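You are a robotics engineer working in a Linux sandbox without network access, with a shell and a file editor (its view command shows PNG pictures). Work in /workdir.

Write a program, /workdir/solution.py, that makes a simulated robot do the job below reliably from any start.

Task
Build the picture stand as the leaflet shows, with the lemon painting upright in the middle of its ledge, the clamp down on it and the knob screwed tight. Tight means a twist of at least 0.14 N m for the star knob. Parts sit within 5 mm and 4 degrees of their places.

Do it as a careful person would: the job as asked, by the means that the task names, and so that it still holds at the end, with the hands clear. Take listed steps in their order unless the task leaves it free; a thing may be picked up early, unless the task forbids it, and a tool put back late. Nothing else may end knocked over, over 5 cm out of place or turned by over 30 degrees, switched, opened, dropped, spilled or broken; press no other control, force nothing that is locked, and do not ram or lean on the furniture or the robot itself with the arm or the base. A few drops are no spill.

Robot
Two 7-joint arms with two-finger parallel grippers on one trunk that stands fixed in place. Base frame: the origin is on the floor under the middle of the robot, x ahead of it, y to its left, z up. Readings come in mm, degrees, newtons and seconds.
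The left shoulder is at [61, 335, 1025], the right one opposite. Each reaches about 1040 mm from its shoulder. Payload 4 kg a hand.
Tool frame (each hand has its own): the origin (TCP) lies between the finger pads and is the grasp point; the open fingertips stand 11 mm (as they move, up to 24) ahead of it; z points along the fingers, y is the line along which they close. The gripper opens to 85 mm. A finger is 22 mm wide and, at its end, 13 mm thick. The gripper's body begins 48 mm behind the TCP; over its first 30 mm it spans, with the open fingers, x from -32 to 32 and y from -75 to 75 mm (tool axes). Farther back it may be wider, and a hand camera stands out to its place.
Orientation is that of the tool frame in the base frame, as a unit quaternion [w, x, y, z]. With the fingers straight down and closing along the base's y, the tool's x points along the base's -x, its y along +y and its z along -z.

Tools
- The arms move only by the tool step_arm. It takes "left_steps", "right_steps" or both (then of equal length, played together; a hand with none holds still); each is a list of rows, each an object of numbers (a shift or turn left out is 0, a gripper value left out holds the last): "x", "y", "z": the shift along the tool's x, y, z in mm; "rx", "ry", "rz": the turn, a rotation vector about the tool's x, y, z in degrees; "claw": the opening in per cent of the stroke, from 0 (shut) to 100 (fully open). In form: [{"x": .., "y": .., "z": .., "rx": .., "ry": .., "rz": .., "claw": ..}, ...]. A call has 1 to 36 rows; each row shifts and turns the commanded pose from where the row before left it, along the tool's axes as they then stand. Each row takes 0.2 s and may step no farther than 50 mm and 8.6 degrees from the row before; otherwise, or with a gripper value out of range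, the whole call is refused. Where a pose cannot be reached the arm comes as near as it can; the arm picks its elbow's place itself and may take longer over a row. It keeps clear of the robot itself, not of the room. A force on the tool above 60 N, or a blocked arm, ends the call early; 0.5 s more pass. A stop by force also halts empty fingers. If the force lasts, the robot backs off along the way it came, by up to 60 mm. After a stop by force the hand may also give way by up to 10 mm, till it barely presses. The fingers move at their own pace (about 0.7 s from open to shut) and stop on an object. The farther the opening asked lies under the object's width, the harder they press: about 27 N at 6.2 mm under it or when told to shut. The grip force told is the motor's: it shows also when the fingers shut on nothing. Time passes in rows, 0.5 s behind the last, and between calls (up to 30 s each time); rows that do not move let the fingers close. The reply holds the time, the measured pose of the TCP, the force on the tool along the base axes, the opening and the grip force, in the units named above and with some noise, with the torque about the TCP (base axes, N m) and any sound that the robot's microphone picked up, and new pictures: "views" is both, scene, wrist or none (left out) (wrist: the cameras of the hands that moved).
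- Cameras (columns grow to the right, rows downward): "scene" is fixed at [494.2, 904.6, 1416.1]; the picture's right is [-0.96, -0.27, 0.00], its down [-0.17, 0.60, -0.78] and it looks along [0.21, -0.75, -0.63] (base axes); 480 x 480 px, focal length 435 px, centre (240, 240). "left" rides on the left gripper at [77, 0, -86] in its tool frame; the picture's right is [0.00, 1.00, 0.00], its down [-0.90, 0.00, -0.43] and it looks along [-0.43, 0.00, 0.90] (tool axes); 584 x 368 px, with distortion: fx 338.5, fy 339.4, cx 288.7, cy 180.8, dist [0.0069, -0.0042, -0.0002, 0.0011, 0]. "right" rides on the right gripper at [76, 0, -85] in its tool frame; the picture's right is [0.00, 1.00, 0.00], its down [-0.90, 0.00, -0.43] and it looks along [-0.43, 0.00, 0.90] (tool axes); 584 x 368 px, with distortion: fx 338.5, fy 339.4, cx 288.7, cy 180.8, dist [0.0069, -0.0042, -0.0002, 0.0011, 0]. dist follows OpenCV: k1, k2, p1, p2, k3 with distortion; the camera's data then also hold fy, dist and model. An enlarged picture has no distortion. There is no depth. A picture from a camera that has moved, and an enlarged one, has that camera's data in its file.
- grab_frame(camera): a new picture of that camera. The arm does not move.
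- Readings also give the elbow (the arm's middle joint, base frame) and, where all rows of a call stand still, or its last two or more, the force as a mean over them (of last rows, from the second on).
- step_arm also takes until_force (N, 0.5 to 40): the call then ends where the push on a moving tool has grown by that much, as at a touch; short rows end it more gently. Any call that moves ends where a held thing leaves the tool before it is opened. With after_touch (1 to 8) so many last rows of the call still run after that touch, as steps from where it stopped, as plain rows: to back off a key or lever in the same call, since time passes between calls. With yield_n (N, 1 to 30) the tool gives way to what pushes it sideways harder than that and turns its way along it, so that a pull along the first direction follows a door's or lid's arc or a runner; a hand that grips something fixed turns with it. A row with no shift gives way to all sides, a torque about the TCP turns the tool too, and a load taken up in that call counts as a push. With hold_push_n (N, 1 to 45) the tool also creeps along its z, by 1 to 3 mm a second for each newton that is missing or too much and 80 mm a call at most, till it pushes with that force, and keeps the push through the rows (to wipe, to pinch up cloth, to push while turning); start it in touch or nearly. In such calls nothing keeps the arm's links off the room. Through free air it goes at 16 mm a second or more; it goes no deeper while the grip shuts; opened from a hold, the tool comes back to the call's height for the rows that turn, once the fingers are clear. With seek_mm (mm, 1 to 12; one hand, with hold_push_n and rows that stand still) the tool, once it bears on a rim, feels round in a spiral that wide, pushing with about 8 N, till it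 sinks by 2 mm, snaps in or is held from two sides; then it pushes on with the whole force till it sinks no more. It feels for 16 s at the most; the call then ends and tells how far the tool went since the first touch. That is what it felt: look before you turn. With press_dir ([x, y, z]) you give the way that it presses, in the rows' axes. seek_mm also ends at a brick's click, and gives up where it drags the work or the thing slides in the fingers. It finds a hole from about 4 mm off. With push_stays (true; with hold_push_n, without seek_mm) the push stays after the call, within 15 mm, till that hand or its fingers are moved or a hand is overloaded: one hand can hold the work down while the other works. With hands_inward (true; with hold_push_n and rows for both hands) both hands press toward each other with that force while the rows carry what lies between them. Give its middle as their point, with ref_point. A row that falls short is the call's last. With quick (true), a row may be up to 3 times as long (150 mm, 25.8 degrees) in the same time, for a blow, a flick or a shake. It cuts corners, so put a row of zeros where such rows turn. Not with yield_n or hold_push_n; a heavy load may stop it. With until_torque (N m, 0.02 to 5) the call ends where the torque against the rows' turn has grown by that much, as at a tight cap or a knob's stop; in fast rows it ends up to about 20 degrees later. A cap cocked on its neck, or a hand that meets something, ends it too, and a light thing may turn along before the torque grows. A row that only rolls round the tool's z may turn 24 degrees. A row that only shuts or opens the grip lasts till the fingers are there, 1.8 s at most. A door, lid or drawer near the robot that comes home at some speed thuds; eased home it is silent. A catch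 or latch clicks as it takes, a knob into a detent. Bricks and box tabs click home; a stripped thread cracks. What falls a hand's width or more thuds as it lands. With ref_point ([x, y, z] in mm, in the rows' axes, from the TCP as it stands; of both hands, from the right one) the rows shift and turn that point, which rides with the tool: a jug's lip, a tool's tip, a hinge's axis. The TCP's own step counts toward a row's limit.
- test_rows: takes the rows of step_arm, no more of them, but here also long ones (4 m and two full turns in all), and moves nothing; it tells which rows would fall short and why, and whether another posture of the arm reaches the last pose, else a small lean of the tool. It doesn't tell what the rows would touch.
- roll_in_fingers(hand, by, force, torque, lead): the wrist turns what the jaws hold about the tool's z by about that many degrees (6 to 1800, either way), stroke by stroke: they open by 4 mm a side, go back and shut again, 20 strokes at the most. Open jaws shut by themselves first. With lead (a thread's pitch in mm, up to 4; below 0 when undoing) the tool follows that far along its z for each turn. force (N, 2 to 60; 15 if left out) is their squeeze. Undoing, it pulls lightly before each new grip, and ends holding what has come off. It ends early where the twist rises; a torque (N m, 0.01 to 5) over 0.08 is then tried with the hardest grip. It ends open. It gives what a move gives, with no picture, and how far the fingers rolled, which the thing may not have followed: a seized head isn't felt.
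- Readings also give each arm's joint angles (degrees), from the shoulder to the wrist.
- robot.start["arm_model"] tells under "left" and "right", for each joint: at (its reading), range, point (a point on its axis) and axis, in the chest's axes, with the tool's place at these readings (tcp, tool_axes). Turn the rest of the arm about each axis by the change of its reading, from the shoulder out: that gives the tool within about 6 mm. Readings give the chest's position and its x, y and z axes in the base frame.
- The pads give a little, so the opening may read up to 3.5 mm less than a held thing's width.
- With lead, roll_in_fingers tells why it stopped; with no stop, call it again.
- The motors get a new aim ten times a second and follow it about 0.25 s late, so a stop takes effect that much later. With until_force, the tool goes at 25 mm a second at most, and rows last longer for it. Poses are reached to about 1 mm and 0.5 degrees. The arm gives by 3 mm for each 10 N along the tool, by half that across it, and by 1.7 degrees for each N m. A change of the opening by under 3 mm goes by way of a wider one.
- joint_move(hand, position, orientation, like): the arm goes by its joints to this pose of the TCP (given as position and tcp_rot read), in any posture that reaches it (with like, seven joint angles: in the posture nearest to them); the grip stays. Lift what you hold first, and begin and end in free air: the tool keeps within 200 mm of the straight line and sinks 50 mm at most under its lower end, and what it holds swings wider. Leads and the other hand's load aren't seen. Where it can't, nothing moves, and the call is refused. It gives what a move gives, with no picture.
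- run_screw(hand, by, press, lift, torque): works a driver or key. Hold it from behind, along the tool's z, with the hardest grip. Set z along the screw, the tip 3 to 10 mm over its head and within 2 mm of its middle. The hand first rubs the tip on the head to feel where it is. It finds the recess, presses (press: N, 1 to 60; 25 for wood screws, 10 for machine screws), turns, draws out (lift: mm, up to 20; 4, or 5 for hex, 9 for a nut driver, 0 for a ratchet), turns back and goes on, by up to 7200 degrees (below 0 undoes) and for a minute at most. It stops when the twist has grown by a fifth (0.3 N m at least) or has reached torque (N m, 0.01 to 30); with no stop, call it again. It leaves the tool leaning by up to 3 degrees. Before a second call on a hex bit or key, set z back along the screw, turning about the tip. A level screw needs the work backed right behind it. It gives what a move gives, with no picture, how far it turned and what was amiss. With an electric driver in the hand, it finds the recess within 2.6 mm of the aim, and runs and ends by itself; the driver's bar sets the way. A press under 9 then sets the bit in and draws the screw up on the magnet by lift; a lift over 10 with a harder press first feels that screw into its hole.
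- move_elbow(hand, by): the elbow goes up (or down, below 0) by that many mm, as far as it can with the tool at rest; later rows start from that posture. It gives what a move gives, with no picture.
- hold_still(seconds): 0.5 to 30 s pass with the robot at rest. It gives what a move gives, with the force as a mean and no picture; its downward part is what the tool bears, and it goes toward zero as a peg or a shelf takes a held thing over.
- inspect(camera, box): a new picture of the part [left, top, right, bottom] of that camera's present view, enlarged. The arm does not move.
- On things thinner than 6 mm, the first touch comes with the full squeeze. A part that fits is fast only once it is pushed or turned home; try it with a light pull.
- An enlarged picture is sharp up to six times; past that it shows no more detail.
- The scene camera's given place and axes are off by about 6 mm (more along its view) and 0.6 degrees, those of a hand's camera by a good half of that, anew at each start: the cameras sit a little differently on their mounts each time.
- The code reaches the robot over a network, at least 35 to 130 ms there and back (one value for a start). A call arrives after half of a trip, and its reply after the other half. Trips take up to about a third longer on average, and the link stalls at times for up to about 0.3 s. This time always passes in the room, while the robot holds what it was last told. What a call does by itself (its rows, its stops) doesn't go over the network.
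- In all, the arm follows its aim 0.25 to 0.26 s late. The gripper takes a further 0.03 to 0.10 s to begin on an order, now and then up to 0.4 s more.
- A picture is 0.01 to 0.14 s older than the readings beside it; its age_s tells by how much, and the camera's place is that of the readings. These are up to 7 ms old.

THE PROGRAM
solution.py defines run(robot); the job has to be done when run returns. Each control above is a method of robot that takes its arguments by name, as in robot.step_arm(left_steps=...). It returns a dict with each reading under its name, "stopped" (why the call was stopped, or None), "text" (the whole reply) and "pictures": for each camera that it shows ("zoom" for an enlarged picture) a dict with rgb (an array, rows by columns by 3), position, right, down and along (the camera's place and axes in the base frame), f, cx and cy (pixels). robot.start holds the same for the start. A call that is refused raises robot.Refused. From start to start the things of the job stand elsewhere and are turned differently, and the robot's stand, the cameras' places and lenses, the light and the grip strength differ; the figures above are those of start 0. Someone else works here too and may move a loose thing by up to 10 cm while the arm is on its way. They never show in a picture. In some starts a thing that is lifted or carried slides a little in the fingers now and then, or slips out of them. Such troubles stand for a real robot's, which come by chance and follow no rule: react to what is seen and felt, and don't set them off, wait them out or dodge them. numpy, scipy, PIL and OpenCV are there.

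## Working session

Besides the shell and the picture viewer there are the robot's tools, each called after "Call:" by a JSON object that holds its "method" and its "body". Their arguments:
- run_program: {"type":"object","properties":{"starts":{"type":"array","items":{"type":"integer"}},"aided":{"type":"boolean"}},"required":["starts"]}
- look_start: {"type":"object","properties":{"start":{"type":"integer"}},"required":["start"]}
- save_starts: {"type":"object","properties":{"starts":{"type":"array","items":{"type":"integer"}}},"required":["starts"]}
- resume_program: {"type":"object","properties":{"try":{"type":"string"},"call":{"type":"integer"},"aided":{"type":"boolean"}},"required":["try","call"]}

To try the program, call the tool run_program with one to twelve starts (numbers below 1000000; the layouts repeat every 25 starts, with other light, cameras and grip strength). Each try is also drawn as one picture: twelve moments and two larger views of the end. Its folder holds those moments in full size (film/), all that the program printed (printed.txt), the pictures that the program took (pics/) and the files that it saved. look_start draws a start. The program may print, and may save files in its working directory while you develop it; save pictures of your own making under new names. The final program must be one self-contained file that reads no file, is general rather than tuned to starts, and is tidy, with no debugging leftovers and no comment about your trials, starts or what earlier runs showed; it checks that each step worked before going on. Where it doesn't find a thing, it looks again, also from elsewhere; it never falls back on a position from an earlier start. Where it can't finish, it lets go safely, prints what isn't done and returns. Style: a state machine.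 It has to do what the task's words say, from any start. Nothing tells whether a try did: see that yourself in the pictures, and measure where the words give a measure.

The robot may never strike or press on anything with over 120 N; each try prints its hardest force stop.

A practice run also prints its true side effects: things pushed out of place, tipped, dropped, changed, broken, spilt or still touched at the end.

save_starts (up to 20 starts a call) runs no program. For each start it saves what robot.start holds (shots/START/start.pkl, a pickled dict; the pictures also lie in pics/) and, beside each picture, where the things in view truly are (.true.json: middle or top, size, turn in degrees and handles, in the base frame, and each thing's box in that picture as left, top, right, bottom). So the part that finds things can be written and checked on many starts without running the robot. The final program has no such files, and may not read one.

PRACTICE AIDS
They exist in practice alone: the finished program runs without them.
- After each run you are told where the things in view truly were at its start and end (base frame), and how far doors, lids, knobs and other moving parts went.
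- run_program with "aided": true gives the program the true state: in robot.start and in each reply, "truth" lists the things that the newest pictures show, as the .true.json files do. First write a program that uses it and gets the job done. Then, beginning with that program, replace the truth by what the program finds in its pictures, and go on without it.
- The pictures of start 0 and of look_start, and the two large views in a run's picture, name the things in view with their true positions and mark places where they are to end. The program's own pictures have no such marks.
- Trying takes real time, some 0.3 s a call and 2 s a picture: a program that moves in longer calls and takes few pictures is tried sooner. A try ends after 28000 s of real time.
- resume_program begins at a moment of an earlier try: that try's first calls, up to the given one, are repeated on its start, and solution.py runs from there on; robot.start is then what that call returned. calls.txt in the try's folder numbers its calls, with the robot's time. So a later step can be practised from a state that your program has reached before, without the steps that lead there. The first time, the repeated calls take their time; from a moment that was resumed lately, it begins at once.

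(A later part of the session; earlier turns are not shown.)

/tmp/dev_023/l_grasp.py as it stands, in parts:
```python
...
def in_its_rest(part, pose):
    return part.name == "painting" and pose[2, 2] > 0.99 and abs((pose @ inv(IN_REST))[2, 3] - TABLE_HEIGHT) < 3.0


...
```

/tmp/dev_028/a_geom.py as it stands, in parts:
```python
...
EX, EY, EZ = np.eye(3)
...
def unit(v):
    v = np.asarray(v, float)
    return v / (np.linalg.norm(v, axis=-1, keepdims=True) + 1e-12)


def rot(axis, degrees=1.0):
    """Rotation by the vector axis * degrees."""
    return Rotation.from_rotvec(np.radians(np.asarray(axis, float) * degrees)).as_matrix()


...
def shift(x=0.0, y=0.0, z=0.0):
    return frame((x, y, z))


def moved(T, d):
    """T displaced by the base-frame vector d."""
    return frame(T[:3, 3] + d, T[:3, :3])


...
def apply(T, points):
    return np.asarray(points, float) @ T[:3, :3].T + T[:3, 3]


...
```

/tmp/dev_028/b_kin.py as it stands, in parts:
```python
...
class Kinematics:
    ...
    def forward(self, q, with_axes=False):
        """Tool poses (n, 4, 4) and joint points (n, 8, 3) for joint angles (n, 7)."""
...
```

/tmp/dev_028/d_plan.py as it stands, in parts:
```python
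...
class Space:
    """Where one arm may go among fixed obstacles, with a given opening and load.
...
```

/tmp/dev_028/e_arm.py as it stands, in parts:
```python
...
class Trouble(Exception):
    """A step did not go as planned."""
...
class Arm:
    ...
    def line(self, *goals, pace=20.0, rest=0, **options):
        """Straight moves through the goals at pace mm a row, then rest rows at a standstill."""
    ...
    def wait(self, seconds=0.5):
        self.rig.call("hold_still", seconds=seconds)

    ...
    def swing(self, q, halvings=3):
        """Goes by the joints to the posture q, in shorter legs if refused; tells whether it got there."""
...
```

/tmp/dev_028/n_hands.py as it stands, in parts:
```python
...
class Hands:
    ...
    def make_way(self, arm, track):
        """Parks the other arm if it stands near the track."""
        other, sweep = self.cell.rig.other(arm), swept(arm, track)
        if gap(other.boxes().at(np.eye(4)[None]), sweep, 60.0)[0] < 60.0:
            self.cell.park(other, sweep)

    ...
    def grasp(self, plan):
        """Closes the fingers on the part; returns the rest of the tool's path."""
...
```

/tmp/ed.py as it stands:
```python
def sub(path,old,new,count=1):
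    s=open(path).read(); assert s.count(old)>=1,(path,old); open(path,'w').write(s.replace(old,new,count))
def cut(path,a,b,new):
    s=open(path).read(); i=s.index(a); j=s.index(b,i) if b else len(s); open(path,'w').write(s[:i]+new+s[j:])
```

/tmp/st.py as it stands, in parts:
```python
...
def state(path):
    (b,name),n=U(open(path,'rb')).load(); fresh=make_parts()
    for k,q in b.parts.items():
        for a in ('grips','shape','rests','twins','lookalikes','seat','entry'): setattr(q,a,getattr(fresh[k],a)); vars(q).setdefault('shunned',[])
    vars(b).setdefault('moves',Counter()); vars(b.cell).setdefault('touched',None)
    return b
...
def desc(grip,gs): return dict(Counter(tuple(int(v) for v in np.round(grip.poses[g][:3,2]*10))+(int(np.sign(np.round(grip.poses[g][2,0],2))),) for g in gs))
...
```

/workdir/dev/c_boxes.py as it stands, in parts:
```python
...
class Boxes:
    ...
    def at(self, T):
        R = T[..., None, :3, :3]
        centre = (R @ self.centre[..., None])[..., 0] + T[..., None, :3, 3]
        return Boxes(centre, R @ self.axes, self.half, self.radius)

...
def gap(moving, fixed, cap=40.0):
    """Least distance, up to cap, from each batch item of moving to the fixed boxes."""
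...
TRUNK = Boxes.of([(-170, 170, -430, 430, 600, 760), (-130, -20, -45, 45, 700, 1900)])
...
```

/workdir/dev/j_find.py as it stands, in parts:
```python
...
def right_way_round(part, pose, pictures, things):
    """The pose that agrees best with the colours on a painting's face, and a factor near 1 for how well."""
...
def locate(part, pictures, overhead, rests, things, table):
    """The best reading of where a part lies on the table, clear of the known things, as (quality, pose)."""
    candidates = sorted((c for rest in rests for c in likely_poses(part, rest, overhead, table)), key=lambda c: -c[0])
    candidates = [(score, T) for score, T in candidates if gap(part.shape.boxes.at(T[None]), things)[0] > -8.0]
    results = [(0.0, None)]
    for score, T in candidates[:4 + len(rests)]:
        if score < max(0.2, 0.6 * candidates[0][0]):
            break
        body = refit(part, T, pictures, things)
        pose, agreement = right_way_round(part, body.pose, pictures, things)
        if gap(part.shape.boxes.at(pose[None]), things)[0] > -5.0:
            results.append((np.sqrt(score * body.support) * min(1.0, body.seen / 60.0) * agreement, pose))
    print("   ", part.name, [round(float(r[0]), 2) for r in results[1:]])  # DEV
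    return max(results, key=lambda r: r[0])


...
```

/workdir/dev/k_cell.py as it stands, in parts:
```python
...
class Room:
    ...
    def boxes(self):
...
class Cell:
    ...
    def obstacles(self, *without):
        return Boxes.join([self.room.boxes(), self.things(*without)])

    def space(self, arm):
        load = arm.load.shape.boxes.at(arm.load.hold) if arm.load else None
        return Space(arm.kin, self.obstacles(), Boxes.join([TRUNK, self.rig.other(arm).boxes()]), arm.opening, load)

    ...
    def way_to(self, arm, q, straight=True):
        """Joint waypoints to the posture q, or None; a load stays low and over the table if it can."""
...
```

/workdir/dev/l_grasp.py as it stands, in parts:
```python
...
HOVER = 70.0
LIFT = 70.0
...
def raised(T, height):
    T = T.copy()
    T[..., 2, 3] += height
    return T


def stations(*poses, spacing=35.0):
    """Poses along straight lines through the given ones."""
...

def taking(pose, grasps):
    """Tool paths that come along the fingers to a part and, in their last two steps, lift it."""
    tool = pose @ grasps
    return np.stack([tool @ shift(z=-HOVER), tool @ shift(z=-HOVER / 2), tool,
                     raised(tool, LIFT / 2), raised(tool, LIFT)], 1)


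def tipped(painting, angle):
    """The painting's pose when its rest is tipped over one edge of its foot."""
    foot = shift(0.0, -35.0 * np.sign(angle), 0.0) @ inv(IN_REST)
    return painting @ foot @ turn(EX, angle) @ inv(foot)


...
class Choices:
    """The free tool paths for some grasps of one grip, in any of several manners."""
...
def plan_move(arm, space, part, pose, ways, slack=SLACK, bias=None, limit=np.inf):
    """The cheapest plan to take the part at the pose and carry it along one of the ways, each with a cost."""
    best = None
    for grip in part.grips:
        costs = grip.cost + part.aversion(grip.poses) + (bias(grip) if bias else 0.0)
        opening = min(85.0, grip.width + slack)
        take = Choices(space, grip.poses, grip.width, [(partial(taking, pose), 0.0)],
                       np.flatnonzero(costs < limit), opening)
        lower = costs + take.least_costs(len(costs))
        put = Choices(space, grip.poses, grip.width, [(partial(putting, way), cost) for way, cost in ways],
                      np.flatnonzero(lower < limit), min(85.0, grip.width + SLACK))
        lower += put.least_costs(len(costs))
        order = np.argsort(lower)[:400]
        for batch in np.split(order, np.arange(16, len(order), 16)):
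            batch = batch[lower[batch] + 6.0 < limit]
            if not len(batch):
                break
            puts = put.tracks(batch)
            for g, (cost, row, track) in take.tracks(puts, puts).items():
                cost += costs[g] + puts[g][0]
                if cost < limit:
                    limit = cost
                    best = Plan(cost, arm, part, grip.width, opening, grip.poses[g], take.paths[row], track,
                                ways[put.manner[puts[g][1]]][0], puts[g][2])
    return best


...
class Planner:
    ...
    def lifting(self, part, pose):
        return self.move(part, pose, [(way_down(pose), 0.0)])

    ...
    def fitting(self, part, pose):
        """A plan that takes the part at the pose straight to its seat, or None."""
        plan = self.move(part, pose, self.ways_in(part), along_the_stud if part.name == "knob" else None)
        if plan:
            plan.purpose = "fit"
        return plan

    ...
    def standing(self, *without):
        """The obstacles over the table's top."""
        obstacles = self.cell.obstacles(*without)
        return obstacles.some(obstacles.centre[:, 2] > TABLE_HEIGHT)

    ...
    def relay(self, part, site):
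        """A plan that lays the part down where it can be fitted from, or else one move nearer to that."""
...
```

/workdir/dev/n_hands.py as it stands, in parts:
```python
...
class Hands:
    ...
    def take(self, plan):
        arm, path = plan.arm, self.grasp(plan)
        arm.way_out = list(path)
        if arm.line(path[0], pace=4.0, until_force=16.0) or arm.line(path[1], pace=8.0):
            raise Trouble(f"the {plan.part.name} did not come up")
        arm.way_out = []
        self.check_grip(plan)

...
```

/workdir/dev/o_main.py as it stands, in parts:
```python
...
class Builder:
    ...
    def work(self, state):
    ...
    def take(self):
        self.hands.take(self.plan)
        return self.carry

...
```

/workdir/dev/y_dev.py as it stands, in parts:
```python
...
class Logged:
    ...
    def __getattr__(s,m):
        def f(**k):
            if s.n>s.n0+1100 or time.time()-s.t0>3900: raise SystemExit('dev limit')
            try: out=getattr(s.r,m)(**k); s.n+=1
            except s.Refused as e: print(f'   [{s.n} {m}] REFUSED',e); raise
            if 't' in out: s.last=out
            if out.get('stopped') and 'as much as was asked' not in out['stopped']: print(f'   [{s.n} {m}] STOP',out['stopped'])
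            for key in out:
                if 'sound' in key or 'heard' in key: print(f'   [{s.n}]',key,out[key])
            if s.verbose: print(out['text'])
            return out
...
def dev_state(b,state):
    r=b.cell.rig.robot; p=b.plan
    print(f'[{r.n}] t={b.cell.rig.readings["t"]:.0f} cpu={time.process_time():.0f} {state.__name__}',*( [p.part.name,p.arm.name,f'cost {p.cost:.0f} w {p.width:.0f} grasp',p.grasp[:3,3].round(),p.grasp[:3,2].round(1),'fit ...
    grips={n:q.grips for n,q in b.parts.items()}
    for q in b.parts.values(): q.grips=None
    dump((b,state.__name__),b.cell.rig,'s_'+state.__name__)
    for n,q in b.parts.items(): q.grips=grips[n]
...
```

```bash
cd /workdir/dev; cat > /tmp/e7.py <<'E'
exec(open('/tmp/ed.py').read())
sub('j_find.py','''        pose, agreement = right_way_round(part, body.pose, pictures, things)
        score =''','''        pose = max((body.pose @ twin for twin in part.twins), key=lambda T: (np.array(part.rests)[:, 2] @ T[2]).max())
        pose, agreement = right_way_round(part, pose, pictures, things)
        score =''')
sub('j_find.py','(np.array(part.rests)[:, 2] @ T[2]).max())','(uppers @ T[2, :3]).max())')
sub('j_find.py','''    results = [(0.0, None)]
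    for T in tumbled''','''    results, uppers = [(0.0, None)], np.array(part.rests)[:, 2, :3]
    for T in tumbled''')
cut('l_grasp.py','def taking(','def tipped','''def taking(pose, grasps, out=LIFT / 2 * EZ):
    """Tool paths that come along the fingers to a part and, in their last two steps, shift it out and lift it."""
    tool, free = pose @ grasps, shift(*out) @ pose @ grasps
    return np.stack([tool @ shift(z=-HOVER), tool @ shift(z=-HOVER / 2), tool, free, raised(free, LIFT / 2)], 1)


def way_free(part, pose, things):
    """The shortest shift that frees a part from the things that it is tucked under, so that it can be lifted."""
    def room(out):
        way = stations(pose, moved(pose, out), moved(pose, out + LIFT * EZ), spacing=8.0)
        return min(gap(part.shape.boxes.at(np.array(way[1:])), things).min(), 0.0)

    sideways = [rot(EZ, a) @ (1.0, 0.0, up) for up in (1.0, 0.1) for a in range(0, 360, 45)]
    directions = [EZ] + [unit(d + 0.05 * EZ) for d in [*pose[:3, :3].T, *-pose[:3, :3].T, *sideways] if d[2] > -0.02]
    shifts = [length * d for length in (LIFT / 2, 70.0, 110.0) for d in directions]
    if not part.upset or in_its_rest(part, pose) or room(shifts[0]) > -1.5:
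        return shifts[0]
    return max(shifts, key=lambda out: room(out) - 0.02 * np.linalg.norm(out))


''')
sub('l_grasp.py','''    best = None
    for grip in part.grips:''','''    best, take_at = None, partial(taking, pose, out=way_free(part, pose, space.above_table))
    for grip in part.grips:''')
sub('l_grasp.py','''        take = Choices(space, grip.poses, grip.width, [(partial(taking, pose), 0.0)],
                       np.flatnonzero(costs < limit), opening)''','''        take = Choices(space, grip.poses, grip.width, [(take_at, 0.0)], np.flatnonzero(costs < limit), opening)''')
sub('n_hands.py','''        if arm.line(path[0], pace=4.0, until_force=16.0) or arm.line(path[1], pace=8.0):''','''        if arm.line(path[0], pace=4.0, until_force=16.0) or arm.line(path[1], pace=8.0):''')
E
python3 /tmp/e7.py; grep -n "above_table" d_plan.py | head -3
cat > /tmp/t35.py <<'E'
exec(open('/tmp/st.py').read())
def show(q): return None if q is None else (q.purpose,q.part.name,q.arm.name,round(q.cost),int(q.width),q.grasp[:3,3].round(),(q.part.pose@q.grasp)[:3,2].round(1),(q.take_path[3]-q.take_path[2])[:3,3].round(),apply(q.way[-1],q.part.shape.middle).round())
b=state('/workdir/runs/028_start17/s_search_142.pkl'); q=b.parts['right post']; q.pose=pickle.load(open('/tmp/P17.pkl','rb')); t=time.time()
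print(show(b.planner.fitting(q,q.pose)),round(time.time()-t)); print(show(b.planner.relay(q,b.site)),round(time.time()-t))
E
cd /workdir; OPENBLAS_NUM_THREADS=1 python3 /tmp/t35.py 2>&1 | cut -c1-240 | tail
cat > dev/SCENE.py <<'E'
rng=np.random.default_rng(int(abs(b.cell.rig.robot.start['left_position'][0])*10+abs(b.cell.rig.robot.start['right_position'][1])*10)); H=b.hands; todo={n for n in ('right post','left post','ledge','rail','clamp') if rng.random()<0.55}|({'mast'} if rng.random()<0.25 else set())
print('WILL DROP',todo)
bring=H.bring
def bring_and_drop(plan):
    arm,p=plan.arm,plan.part
    if not (plan.fits and p.name in todo): return bring(plan)
    todo.remove(p.name); H.make_way(arm,plan.put_track); way=b.cell.way_to(arm,plan.put_track[0])
    if not way: return bring(plan)
    qs=np.concatenate([np.linspace(a,c,12)[1:] for a,c in zip([arm.joints]+way,way)]); mids=apply(arm.kin.forward(qs)[0]@p.hold,p.shape.middle) if False else (arm.kin.forward(qs)[0]@p.hold@np.r_[p.shape.middle,1])[:,:3]
    d=np.linalg.norm((mids-b.parts['base'].pose[:3,3])[:,:2],axis=1); k=int(np.argmin(np.abs(d-rng.uniform(60,170))))
    for leg in way[:k//11]+[qs[k]]: arm.swing(leg)
    print('DROP',p.name,mids[k].round()); arm.grip(plan.width+8); arm.wait(1.0); arm.grip(0.0); raise Trouble('test drop')
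H.bring=bring_and_drop
b.work(getattr(b,name))
E
echo 14 > dev/PATIENCE; sed -i 's/s.n0+1100/s.n0+1400/' dev/y_dev.py; ./build.sh abcdefghijklmno y_dev.py
```

```text
17:        self.above_table = obstacles.some(obstacles.centre[:, 2] > TABLE_HEIGHT)
None 2
None 124
3393 ../solution.py
```

```bash
cd /workdir; cat > /tmp/t36.py <<'E'
exec(open('/tmp/t35.py').read().split('print(show')[0])
c=b.cell; pl=b.planner; print(q.upset, way_free(q,q.pose,pl.standing(q)), q.pose.round(2))
for arm in c.arms:
    sp=Space(arm.kin,c.obstacles(q),TRUNK); out=way_free(q,q.pose,sp.above_table)
    for grip in q.grips:
        al=np.arange(len(grip.cost)); take=Choices(sp,grip.poses,grip.width,[(partial(taking,q.pose,out=out),0.0)],al,grip.width+14)
        print(arm.name,grip.width,desc(grip,set(take.grasp)),sorted(set(grip.poses[take.grasp][:,2,3].round(-1))))
print(show(pl.lifting(q,q.pose)))
E
OPENBLAS_NUM_THREADS=1 python3 /tmp/t36.py 2>&1 | cut -c1-700 | tail -12
```

```text
True [ 24.47 -24.47   5.19] [[  1.    -0.04  -0.09 650.44]
 [ -0.1   -0.36  -0.93 161.47]
 [  0.01   0.93  -0.36 807.64]
 [  0.     0.     0.     1.  ]]
left 20.0 {(0, -5, 9, -1): 19, (0, -5, 9, 1): 19, (0, -7, 7, -1): 21, (0, -7, 7, 1): 21, (0, -9, 5, -1): 21, (0, -9, 5, 1): 17, (0, -10, 3, -1): 19, (0, 3, 10, -1): 4, (0, 0, 10, 0): 18, (0, -3, 10, -1): 18, (0, -3, 10, 1): 18, (0, -10, 3, 1): 5} [np.float64(-20.0), np.float64(-10.0), np.float64(-0.0), np.float64(10.0), np.float64(20.0), np.float64(30.0), np.float64(40.0), np.float64(50.0)]
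left 16.0 {} []
right 20.0 {} []
right 16.0 {} []
('lay', 'right post', 'left', 31, 20, array([ 0., 19., 36.]), array([-0. , -0.4, -0.9]), array([ 24., -24.,   5.]), array([642.,  77., 775.]))
```

```bash
cd /workdir; sed -i "s#pickle.load(open('/tmp/P17.pkl','rb'))#pickle.load(open('/tmp/P17.pkl','rb'))@turn(EZ,180)#" /tmp/t35.py; OPENBLAS_NUM_THREADS=1 python3 /tmp/t35.py 2>&1 | cut -c1-240 | tail
```

```text
None 2
('lay', 'right post', 'left', 64, 20, array([  0., -19.,  36.]), array([-0. , -0.4, -0.9]), array([ 24., -24.,   5.]), array([586., 405., 748.])) 40
```

Call:
{"method": "run_program", "body": {"starts": [12,13,15,16,20,21]}}

```text
start 12: the program crashed; ended at 0 s after 0 calls; force stops 0; side effects: none; picture: runs/029_start12/film.png
truly, at the start (base frame, mm): stand base middle [693.0, -28.0, 766.0], turned -90.0 degrees; long mast middle [755.0, 170.0, 747.0], turned -79.0 degrees; side post middle [704.0, 252.0, 748.0], turned -86.0 degrees; side post middle [661.0, 315.0, 748.0], turned -92.0 degrees; canvas ledge middle [617.0, -312.0, 758.0], turned -94.0 degrees; top rail middle [712.0, 466.0, 749.0], turned -104.0 degrees; lemon painting middle [931.0, -258.0, 826.0], turned -106.0 degrees; canvas clamp middle [752.0, -237.0, 769.0], turned -100.0 degrees; star knob middle [723.0, -415.0, 761.0], turned -19.0 degrees; knob block middle [745.0, -345.0, 749.0], turned -90.0 degrees
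truly, at the end (base frame, mm): stand base middle [693.0, -28.0, 766.0], turned -90.0 degrees; long mast middle [755.0, 170.0, 747.0], turned -79.0 degrees; side post middle [704.0, 252.0, 748.0], turned -86.0 degrees; side post middle [661.0, 315.0, 748.0], turned -92.0 degrees; canvas ledge middle [617.0, -312.0, 758.0], turned -94.0 degrees; top rail middle [712.0, 466.0, 749.0], turned -104.0 degrees; lemon painting middle [931.0, -258.0, 826.0], turned -106.0 degrees; canvas clamp middle [752.0, -237.0, 769.0], turned -100.0 degrees; star knob middle [723.0, -415.0, 761.0], turned -19.0 degrees; knob block middle [745.0, -345.0, 749.0], turned -90.0 degrees
WILL DROP {'left post', 'right post', 'ledge', 'rail'}
[0] t=0 cpu=5 survey
Traceback (most recent call last):
  File "solution.py", line 3392, in run
    g=dict(globals(),b=b,name=name); exec(open('/workdir/dev/SCENE.py').read(),g); return
                                     ~~~~^^^^^^^^^^^^^^^^^^^^^^^^^^^^^^^^^^^^^^^^
  File "<string>", line 14, in <module>
  File "solution.py", line 3115, in work
    dev_state(self, state)  # DEV
    ~~~~~~~~~^^^^^^^^^^^^^
  File "solution.py", line 3348, in dev_state
    dump((b,state.__name__),b.cell.rig,'s_'+state.__name__)
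    ~~~~^^^^^^^^^^^^^^^^^^^^^^^^^^^^^^^^^^^^^^^^^^^^^^^^^^^
  File "solution.py", line 3334, in dump
    pickle.dump((obj,r.n),open(f'{name}_{r.n}.pkl','wb')); rig.robot=r
    ~~~~~~~~~~~^^^^^^^^^^^^^^^^^^^^^^^^^^^^^^^^^^^^^^^^^^
_pickle.PicklingError: Can't pickle <function bring_and_drop at 0x7ff9b5019c60>: attribute lookup bring_and_drop on <run_path> failed

start 13: the program crashed; ended at 0 s after 0 calls; force stops 0; side effects: none; picture: runs/029_start13/film.png
truly, at the start (base frame, mm): stand base middle [689.0, -75.0, 766.0], turned -89.0 degrees; long mast middle [719.0, 134.0, 747.0], turned -92.0 degrees; side post middle [713.0, 196.0, 748.0], turned -87.0 degrees; side post middle [731.0, 275.0, 748.0], turned -98.0 degrees; canvas ledge middle [604.0, -384.0, 758.0], turned -83.0 degrees; top rail middle [652.0, 417.0, 749.0], turned -64.0 degrees; lemon painting middle [922.0, -326.0, 826.0], turned -81.0 degrees; canvas clamp middle [860.0, -151.0, 769.0], turned 57.0 degrees; star knob middle [741.0, -265.0, 761.0], turned 69.0 degrees; knob block middle [745.0, -395.0, 749.0], turned -90.0 degrees
truly, at the end (base frame, mm): stand base middle [689.0, -75.0, 766.0], turned -89.0 degrees; long mast middle [719.0, 134.0, 747.0], turned -92.0 degrees; side post middle [713.0, 196.0, 748.0], turned -87.0 degrees; side post middle [731.0, 275.0, 748.0], turned -98.0 degrees; canvas ledge middle [604.0, -384.0, 758.0], turned -83.0 degrees; top rail middle [652.0, 417.0, 749.0], turned -64.0 degrees; lemon painting middle [922.0, -326.0, 826.0], turned -81.0 degrees; canvas clamp middle [860.0, -151.0, 769.0], turned 57.0 degrees; star knob middle [741.0, -265.0, 761.0], turned 69.0 degrees; knob block middle [745.0, -395.0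, 749.0], turned -90.0 degrees
WILL DROP {'ledge', 'rail', 'clamp'}
[0] t=0 cpu=5 survey
Traceback (most recent call last):
  File "solution.py", line 3392, in run
    g=dict(globals(),b=b,name=name); exec(open('/workdir/dev/SCENE.py').read(),g); return
                                     ~~~~^^^^^^^^^^^^^^^^^^^^^^^^^^^^^^^^^^^^^^^^
  File "<string>", line 14, in <module>
  File "solution.py", line 3115, in work
    dev_state(self, state)  # DEV
    ~~~~~~~~~^^^^^^^^^^^^^
  File "solution.py", line 3348, in dev_state
    dump((b,state.__name__),b.cell.rig,'s_'+state.__name__)
    ~~~~^^^^^^^^^^^^^^^^^^^^^^^^^^^^^^^^^^^^^^^^^^^^^^^^^^^
  File "solution.py", line 3334, in dump
    pickle.dump((obj,r.n),open(f'{name}_{r.n}.pkl','wb')); rig.robot=r
    ~~~~~~~~~~~^^^^^^^^^^^^^^^^^^^^^^^^^^^^^^^^^^^^^^^^^^
_pickle.PicklingError: Can't pickle <function bring_and_drop at 0x7f00573d9c60>: attribute lookup bring_and_drop on <run_path> failed

start 15: the program crashed; ended at 0 s after 0 calls; force stops 0; side effects: none; picture: runs/029_start15/film.png
truly, at the start (base frame, mm): stand base middle [663.0, 38.0, 766.0], turned -91.0 degrees; long mast middle [739.0, 233.0, 747.0], turned -91.0 degrees; side post middle [645.0, 289.0, 748.0], turned -98.0 degrees; side post middle [775.0, 380.0, 748.0], turned -61.0 degrees; canvas ledge middle [674.0, -180.0, 758.0], turned 168.0 degrees; top rail middle [726.0, 472.0, 749.0], turned -1.0 degrees; lemon painting middle [899.0, -238.0, 826.0], turned -72.0 degrees; canvas clamp middle [900.0, 48.0, 769.0], turned 167.0 degrees; star knob middle [646.0, -284.0, 761.0], turned 126.0 degrees
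truly, at the end (base frame, mm): stand base middle [663.0, 38.0, 766.0], turned -91.0 degrees; long mast middle [739.0, 233.0, 747.0], turned -91.0 degrees; side post middle [645.0, 289.0, 748.0], turned -98.0 degrees; side post middle [775.0, 380.0, 748.0], turned -61.0 degrees; canvas ledge middle [674.0, -180.0, 758.0], turned 168.0 degrees; top rail middle [726.0, 472.0, 749.0], turned -1.0 degrees; lemon painting middle [899.0, -238.0, 826.0], turned -72.0 degrees; canvas clamp middle [900.0, 48.0, 769.0], turned 167.0 degrees; star knob middle [646.0, -284.0, 761.0], turned 126.0 degrees
WILL DROP {'ledge', 'left post', 'clamp'}
[0] t=0 cpu=5 survey
Traceback (most recent call last):
  File "solution.py", line 3392, in run
    g=dict(globals(),b=b,name=name); exec(open('/workdir/dev/SCENE.py').read(),g); return
                                     ~~~~^^^^^^^^^^^^^^^^^^^^^^^^^^^^^^^^^^^^^^^^
  File "<string>", line 14, in <module>
  File "solution.py", line 3115, in work
    dev_state(self, state)  # DEV
    ~~~~~~~~~^^^^^^^^^^^^^
  File "solution.py", line 3348, in dev_state
    dump((b,state.__name__),b.cell.rig,'s_'+state.__name__)
    ~~~~^^^^^^^^^^^^^^^^^^^^^^^^^^^^^^^^^^^^^^^^^^^^^^^^^^^
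  File "solution.py", line 3334, in dump
    pickle.dump((obj,r.n),open(f'{name}_{r.n}.pkl','wb')); rig.robot=r
    ~~~~~~~~~~~^^^^^^^^^^^^^^^^^^^^^^^^^^^^^^^^^^^^^^^^^^
_pickle.PicklingError: Can't pickle <function bring_and_drop at 0x7fa1159ddc60>: attribute lookup bring_and_drop on <run_path> failed

start 16: the program crashed; ended at 0 s after 0 calls; force stops 0; side effects: none; picture: runs/029_start16/film.png
truly, at the start (base frame, mm): stand base middle [611.0, 14.0, 766.0], turned -88.0 degrees; long mast middle [654.0, 190.0, 747.0], turned -93.0 degrees; side post middle [612.0, 260.0, 748.0], turned -91.0 degrees; side post middle [646.0, 297.0, 748.0], turned -90.0 degrees; canvas ledge middle [737.0, -215.0, 758.0], turned 176.0 degrees; top rail middle [759.0, 441.0, 749.0], turned 62.0 degrees; lemon painting middle [937.0, -183.0, 826.0], turned -91.0 degrees; canvas clamp middle [777.0, -30.0, 769.0], turned -16.0 degrees; star knob middle [548.0, -198.0, 761.0], turned 125.0 degrees; knob block middle [695.0, -345.0, 749.0], turned -90.0 degrees
truly, at the end (base frame, mm): stand base middle [611.0, 14.0, 766.0], turned -88.0 degrees; long mast middle [654.0, 190.0, 747.0], turned -93.0 degrees; side post middle [612.0, 260.0, 748.0], turned -91.0 degrees; side post middle [646.0, 297.0, 748.0], turned -90.0 degrees; canvas ledge middle [737.0, -215.0, 758.0], turned 176.0 degrees; top rail middle [759.0, 441.0, 749.0], turned 62.0 degrees; lemon painting middle [937.0, -183.0, 826.0], turned -91.0 degrees; canvas clamp middle [777.0, -30.0, 769.0], turned -16.0 degrees; star knob middle [548.0, -198.0, 761.0], turned 125.0 degrees; knob block middle [695.0, -345.0, 749.0], turned -90.0 degrees
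WILL DROP {'right post', 'ledge', 'rail'}
[0] t=0 cpu=5 survey
Traceback (most recent call last):
  File "solution.py", line 3392, in run
    g=dict(globals(),b=b,name=name); exec(open('/workdir/dev/SCENE.py').read(),g); return
                                     ~~~~^^^^^^^^^^^^^^^^^^^^^^^^^^^^^^^^^^^^^^^^
  File "<string>", line 14, in <module>
  File "solution.py", line 3115, in work
    dev_state(self, state)  # DEV
    ~~~~~~~~~^^^^^^^^^^^^^
  File "solution.py", line 3348, in dev_state
    dump((b,state.__name__),b.cell.rig,'s_'+state.__name__)
    ~~~~^^^^^^^^^^^^^^^^^^^^^^^^^^^^^^^^^^^^^^^^^^^^^^^^^^^
  File "solution.py", line 3334, in dump
    pickle.dump((obj,r.n),open(f'{name}_{r.n}.pkl','wb')); rig.robot=r
    ~~~~~~~~~~~^^^^^^^^^^^^^^^^^^^^^^^^^^^^^^^^^^^^^^^^^^
_pickle.PicklingError: Can't pickle <function bring_and_drop at 0x7f0785f7dc60>: attribute lookup bring_and_drop on <run_path> failed

start 20: the program crashed; ended at 0 s after 0 calls; force stops 0; side effects: none; picture: runs/029_start20/film.png
truly, at the start (base frame, mm): stand base middle [680.0, 106.0, 766.0], turned -97.0 degrees; long mast middle [665.0, 291.0, 747.0], turned -88.0 degrees; side post middle [636.0, 343.0, 748.0], turned -90.0 degrees; side post middle [625.0, 422.0, 748.0], turned -95.0 degrees; canvas ledge middle [567.0, -300.0, 758.0], turned 117.0 degrees; top rail middle [729.0, 484.0, 749.0], turned -174.0 degrees; lemon painting middle [804.0, -226.0, 826.0], turned -78.0 degrees; canvas clamp middle [542.0, -103.0, 769.0], turned 119.0 degrees; star knob middle [696.0, -360.0, 761.0], turned -164.0 degrees; knob block middle [695.0, -245.0, 749.0], turned -90.0 degrees; painting rest middle [804.0, -226.0, 751.0], turned -78.0 degrees
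truly, at the end (base frame, mm): stand base middle [680.0, 106.0, 766.0], turned -97.0 degrees; long mast middle [665.0, 291.0, 747.0], turned -88.0 degrees; side post middle [636.0, 343.0, 748.0], turned -90.0 degrees; side post middle [625.0, 422.0, 748.0], turned -95.0 degrees; canvas ledge middle [567.0, -300.0, 758.0], turned 117.0 degrees; top rail middle [729.0, 484.0, 749.0], turned -174.0 degrees; lemon painting middle [804.0, -226.0, 826.0], turned -78.0 degrees; canvas clamp middle [542.0, -103.0, 769.0], turned 119.0 degrees; star knob middle [696.0, -360.0, 761.0], turned -164.0 degrees; knob block middle [695.0, -245.0, 749.0], turned -90.0 degrees; painting rest middle [804.0, -226.0, 751.0], turned -78.0 degrees
WILL DROP {'right post', 'clamp'}
[0] t=0 cpu=5 survey
Traceback (most recent call last):
  File "solution.py", line 3392, in run
    g=dict(globals(),b=b,name=name); exec(open('/workdir/dev/SCENE.py').read(),g); return
                                     ~~~~^^^^^^^^^^^^^^^^^^^^^^^^^^^^^^^^^^^^^^^^
  File "<string>", line 14, in <module>
  File "solution.py", line 3115, in work
    dev_state(self, state)  # DEV
    ~~~~~~~~~^^^^^^^^^^^^^
  File "solution.py", line 3348, in dev_state
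    dump((b,state.__name__),b.cell.rig,'s_'+state.__name__)
    ~~~~^^^^^^^^^^^^^^^^^^^^^^^^^^^^^^^^^^^^^^^^^^^^^^^^^^^
  File "solution.py", line 3334, in dump
    pickle.dump((obj,r.n),open(f'{name}_{r.n}.pkl','wb')); rig.robot=r
    ~~~~~~~~~~~^^^^^^^^^^^^^^^^^^^^^^^^^^^^^^^^^^^^^^^^^^
_pickle.PicklingError: Can't pickle <function bring_and_drop at 0x7f2419561c60>: attribute lookup bring_and_drop on <run_path> failed

start 21: the program crashed; ended at 0 s after 0 calls; force stops 0; side effects: none; picture: runs/029_start21/film.png
truly, at the start (base frame, mm): stand base middle [665.0, 39.0, 766.0], turned -179.0 degrees; long mast middle [653.0, 184.0, 747.0], turned -91.0 degrees; side post middle [731.0, 288.0, 748.0], turned -96.0 degrees; side post middle [652.0, 387.0, 748.0], turned -95.0 degrees; canvas ledge middle [554.0, -280.0, 758.0], turned -81.0 degrees; top rail middle [702.0, 453.0, 749.0], turned -172.0 degrees; lemon painting middle [850.0, -203.0, 826.0], turned -117.0 degrees; canvas clamp middle [727.0, -117.0, 769.0], turned -120.0 degrees; star knob middle [657.0, -403.0, 761.0], turned 115.0 degrees; knob block middle [695.0, -295.0, 749.0], turned -90.0 degrees
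truly, at the end (base frame, mm): stand base middle [665.0, 39.0, 766.0], turned -179.0 degrees; long mast middle [653.0, 184.0, 747.0], turned -91.0 degrees; side post middle [731.0, 288.0, 748.0], turned -96.0 degrees; side post middle [652.0, 387.0, 748.0], turned -95.0 degrees; canvas ledge middle [554.0, -280.0, 758.0], turned -81.0 degrees; top rail middle [702.0, 453.0, 749.0], turned -172.0 degrees; lemon painting middle [850.0, -203.0, 826.0], turned -117.0 degrees; canvas clamp middle [727.0, -117.0, 769.0], turned -120.0 degrees; star knob middle [657.0, -403.0, 761.0], turned 115.0 degrees; knob block middle [695.0, -295.0, 749.0], turned -90.0 degrees
WILL DROP {'left post', 'clamp', 'rail'}
[0] t=0 cpu=5 survey
Traceback (most recent call last):
  File "solution.py", line 3392, in run
    g=dict(globals(),b=b,name=name); exec(open('/workdir/dev/SCENE.py').read(),g); return
                                     ~~~~^^^^^^^^^^^^^^^^^^^^^^^^^^^^^^^^^^^^^^^^
  File "<string>", line 14, in <module>
  File "solution.py", line 3115, in work
    dev_state(self, state)  # DEV
    ~~~~~~~~~^^^^^^^^^^^^^
  File "solution.py", line 3348, in dev_state
    dump((b,state.__name__),b.cell.rig,'s_'+state.__name__)
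    ~~~~^^^^^^^^^^^^^^^^^^^^^^^^^^^^^^^^^^^^^^^^^^^^^^^^^^^
  File "solution.py", line 3334, in dump
    pickle.dump((obj,r.n),open(f'{name}_{r.n}.pkl','wb')); rig.robot=r
    ~~~~~~~~~~~^^^^^^^^^^^^^^^^^^^^^^^^^^^^^^^^^^^^^^^^^^
_pickle.PicklingError: Can't pickle <function bring_and_drop at 0x7f1585e15c60>: attribute lookup bring_and_drop on <run_path> failed
```

```bash
cd /workdir/dev; sed -i 's/^bring=H.bring$/bring=H.bring/; s/^H.bring=bring_and_drop$/Hands.bring=staticmethod(bring_and_drop)/' SCENE.py; tail -3 SCENE.py | cut -c1-100; cd ..; cat > /tmp/t37.py <<'E'
exec(open('/tmp/st.py').read())
b=state('/workdir/runs/028_start17/s_search_142.pkl')
src=open('/workdir/dev/SCENE.py').read().replace('b.work(getattr(b,name))','').replace('b.cell.rig.robot.start','b.cell.rig.readings')
exec(src); pickle.dumps(b); print('ok', b.hands.bring)
E
python3 /tmp/t37.py | cut -c1-100
```

```text
    print('DROP',p.name,mids[k].round()); arm.grip(plan.width+8); arm.wait(1.0); arm.grip(0.0); rais
Hands.bring=staticmethod(bring_and_drop)
b.work(getattr(b,name))
WILL DROP {'left post', 'rail', 'mast', 'ledge'}
ok <function bring_and_drop at 0x7fd501d0b1a0>
```

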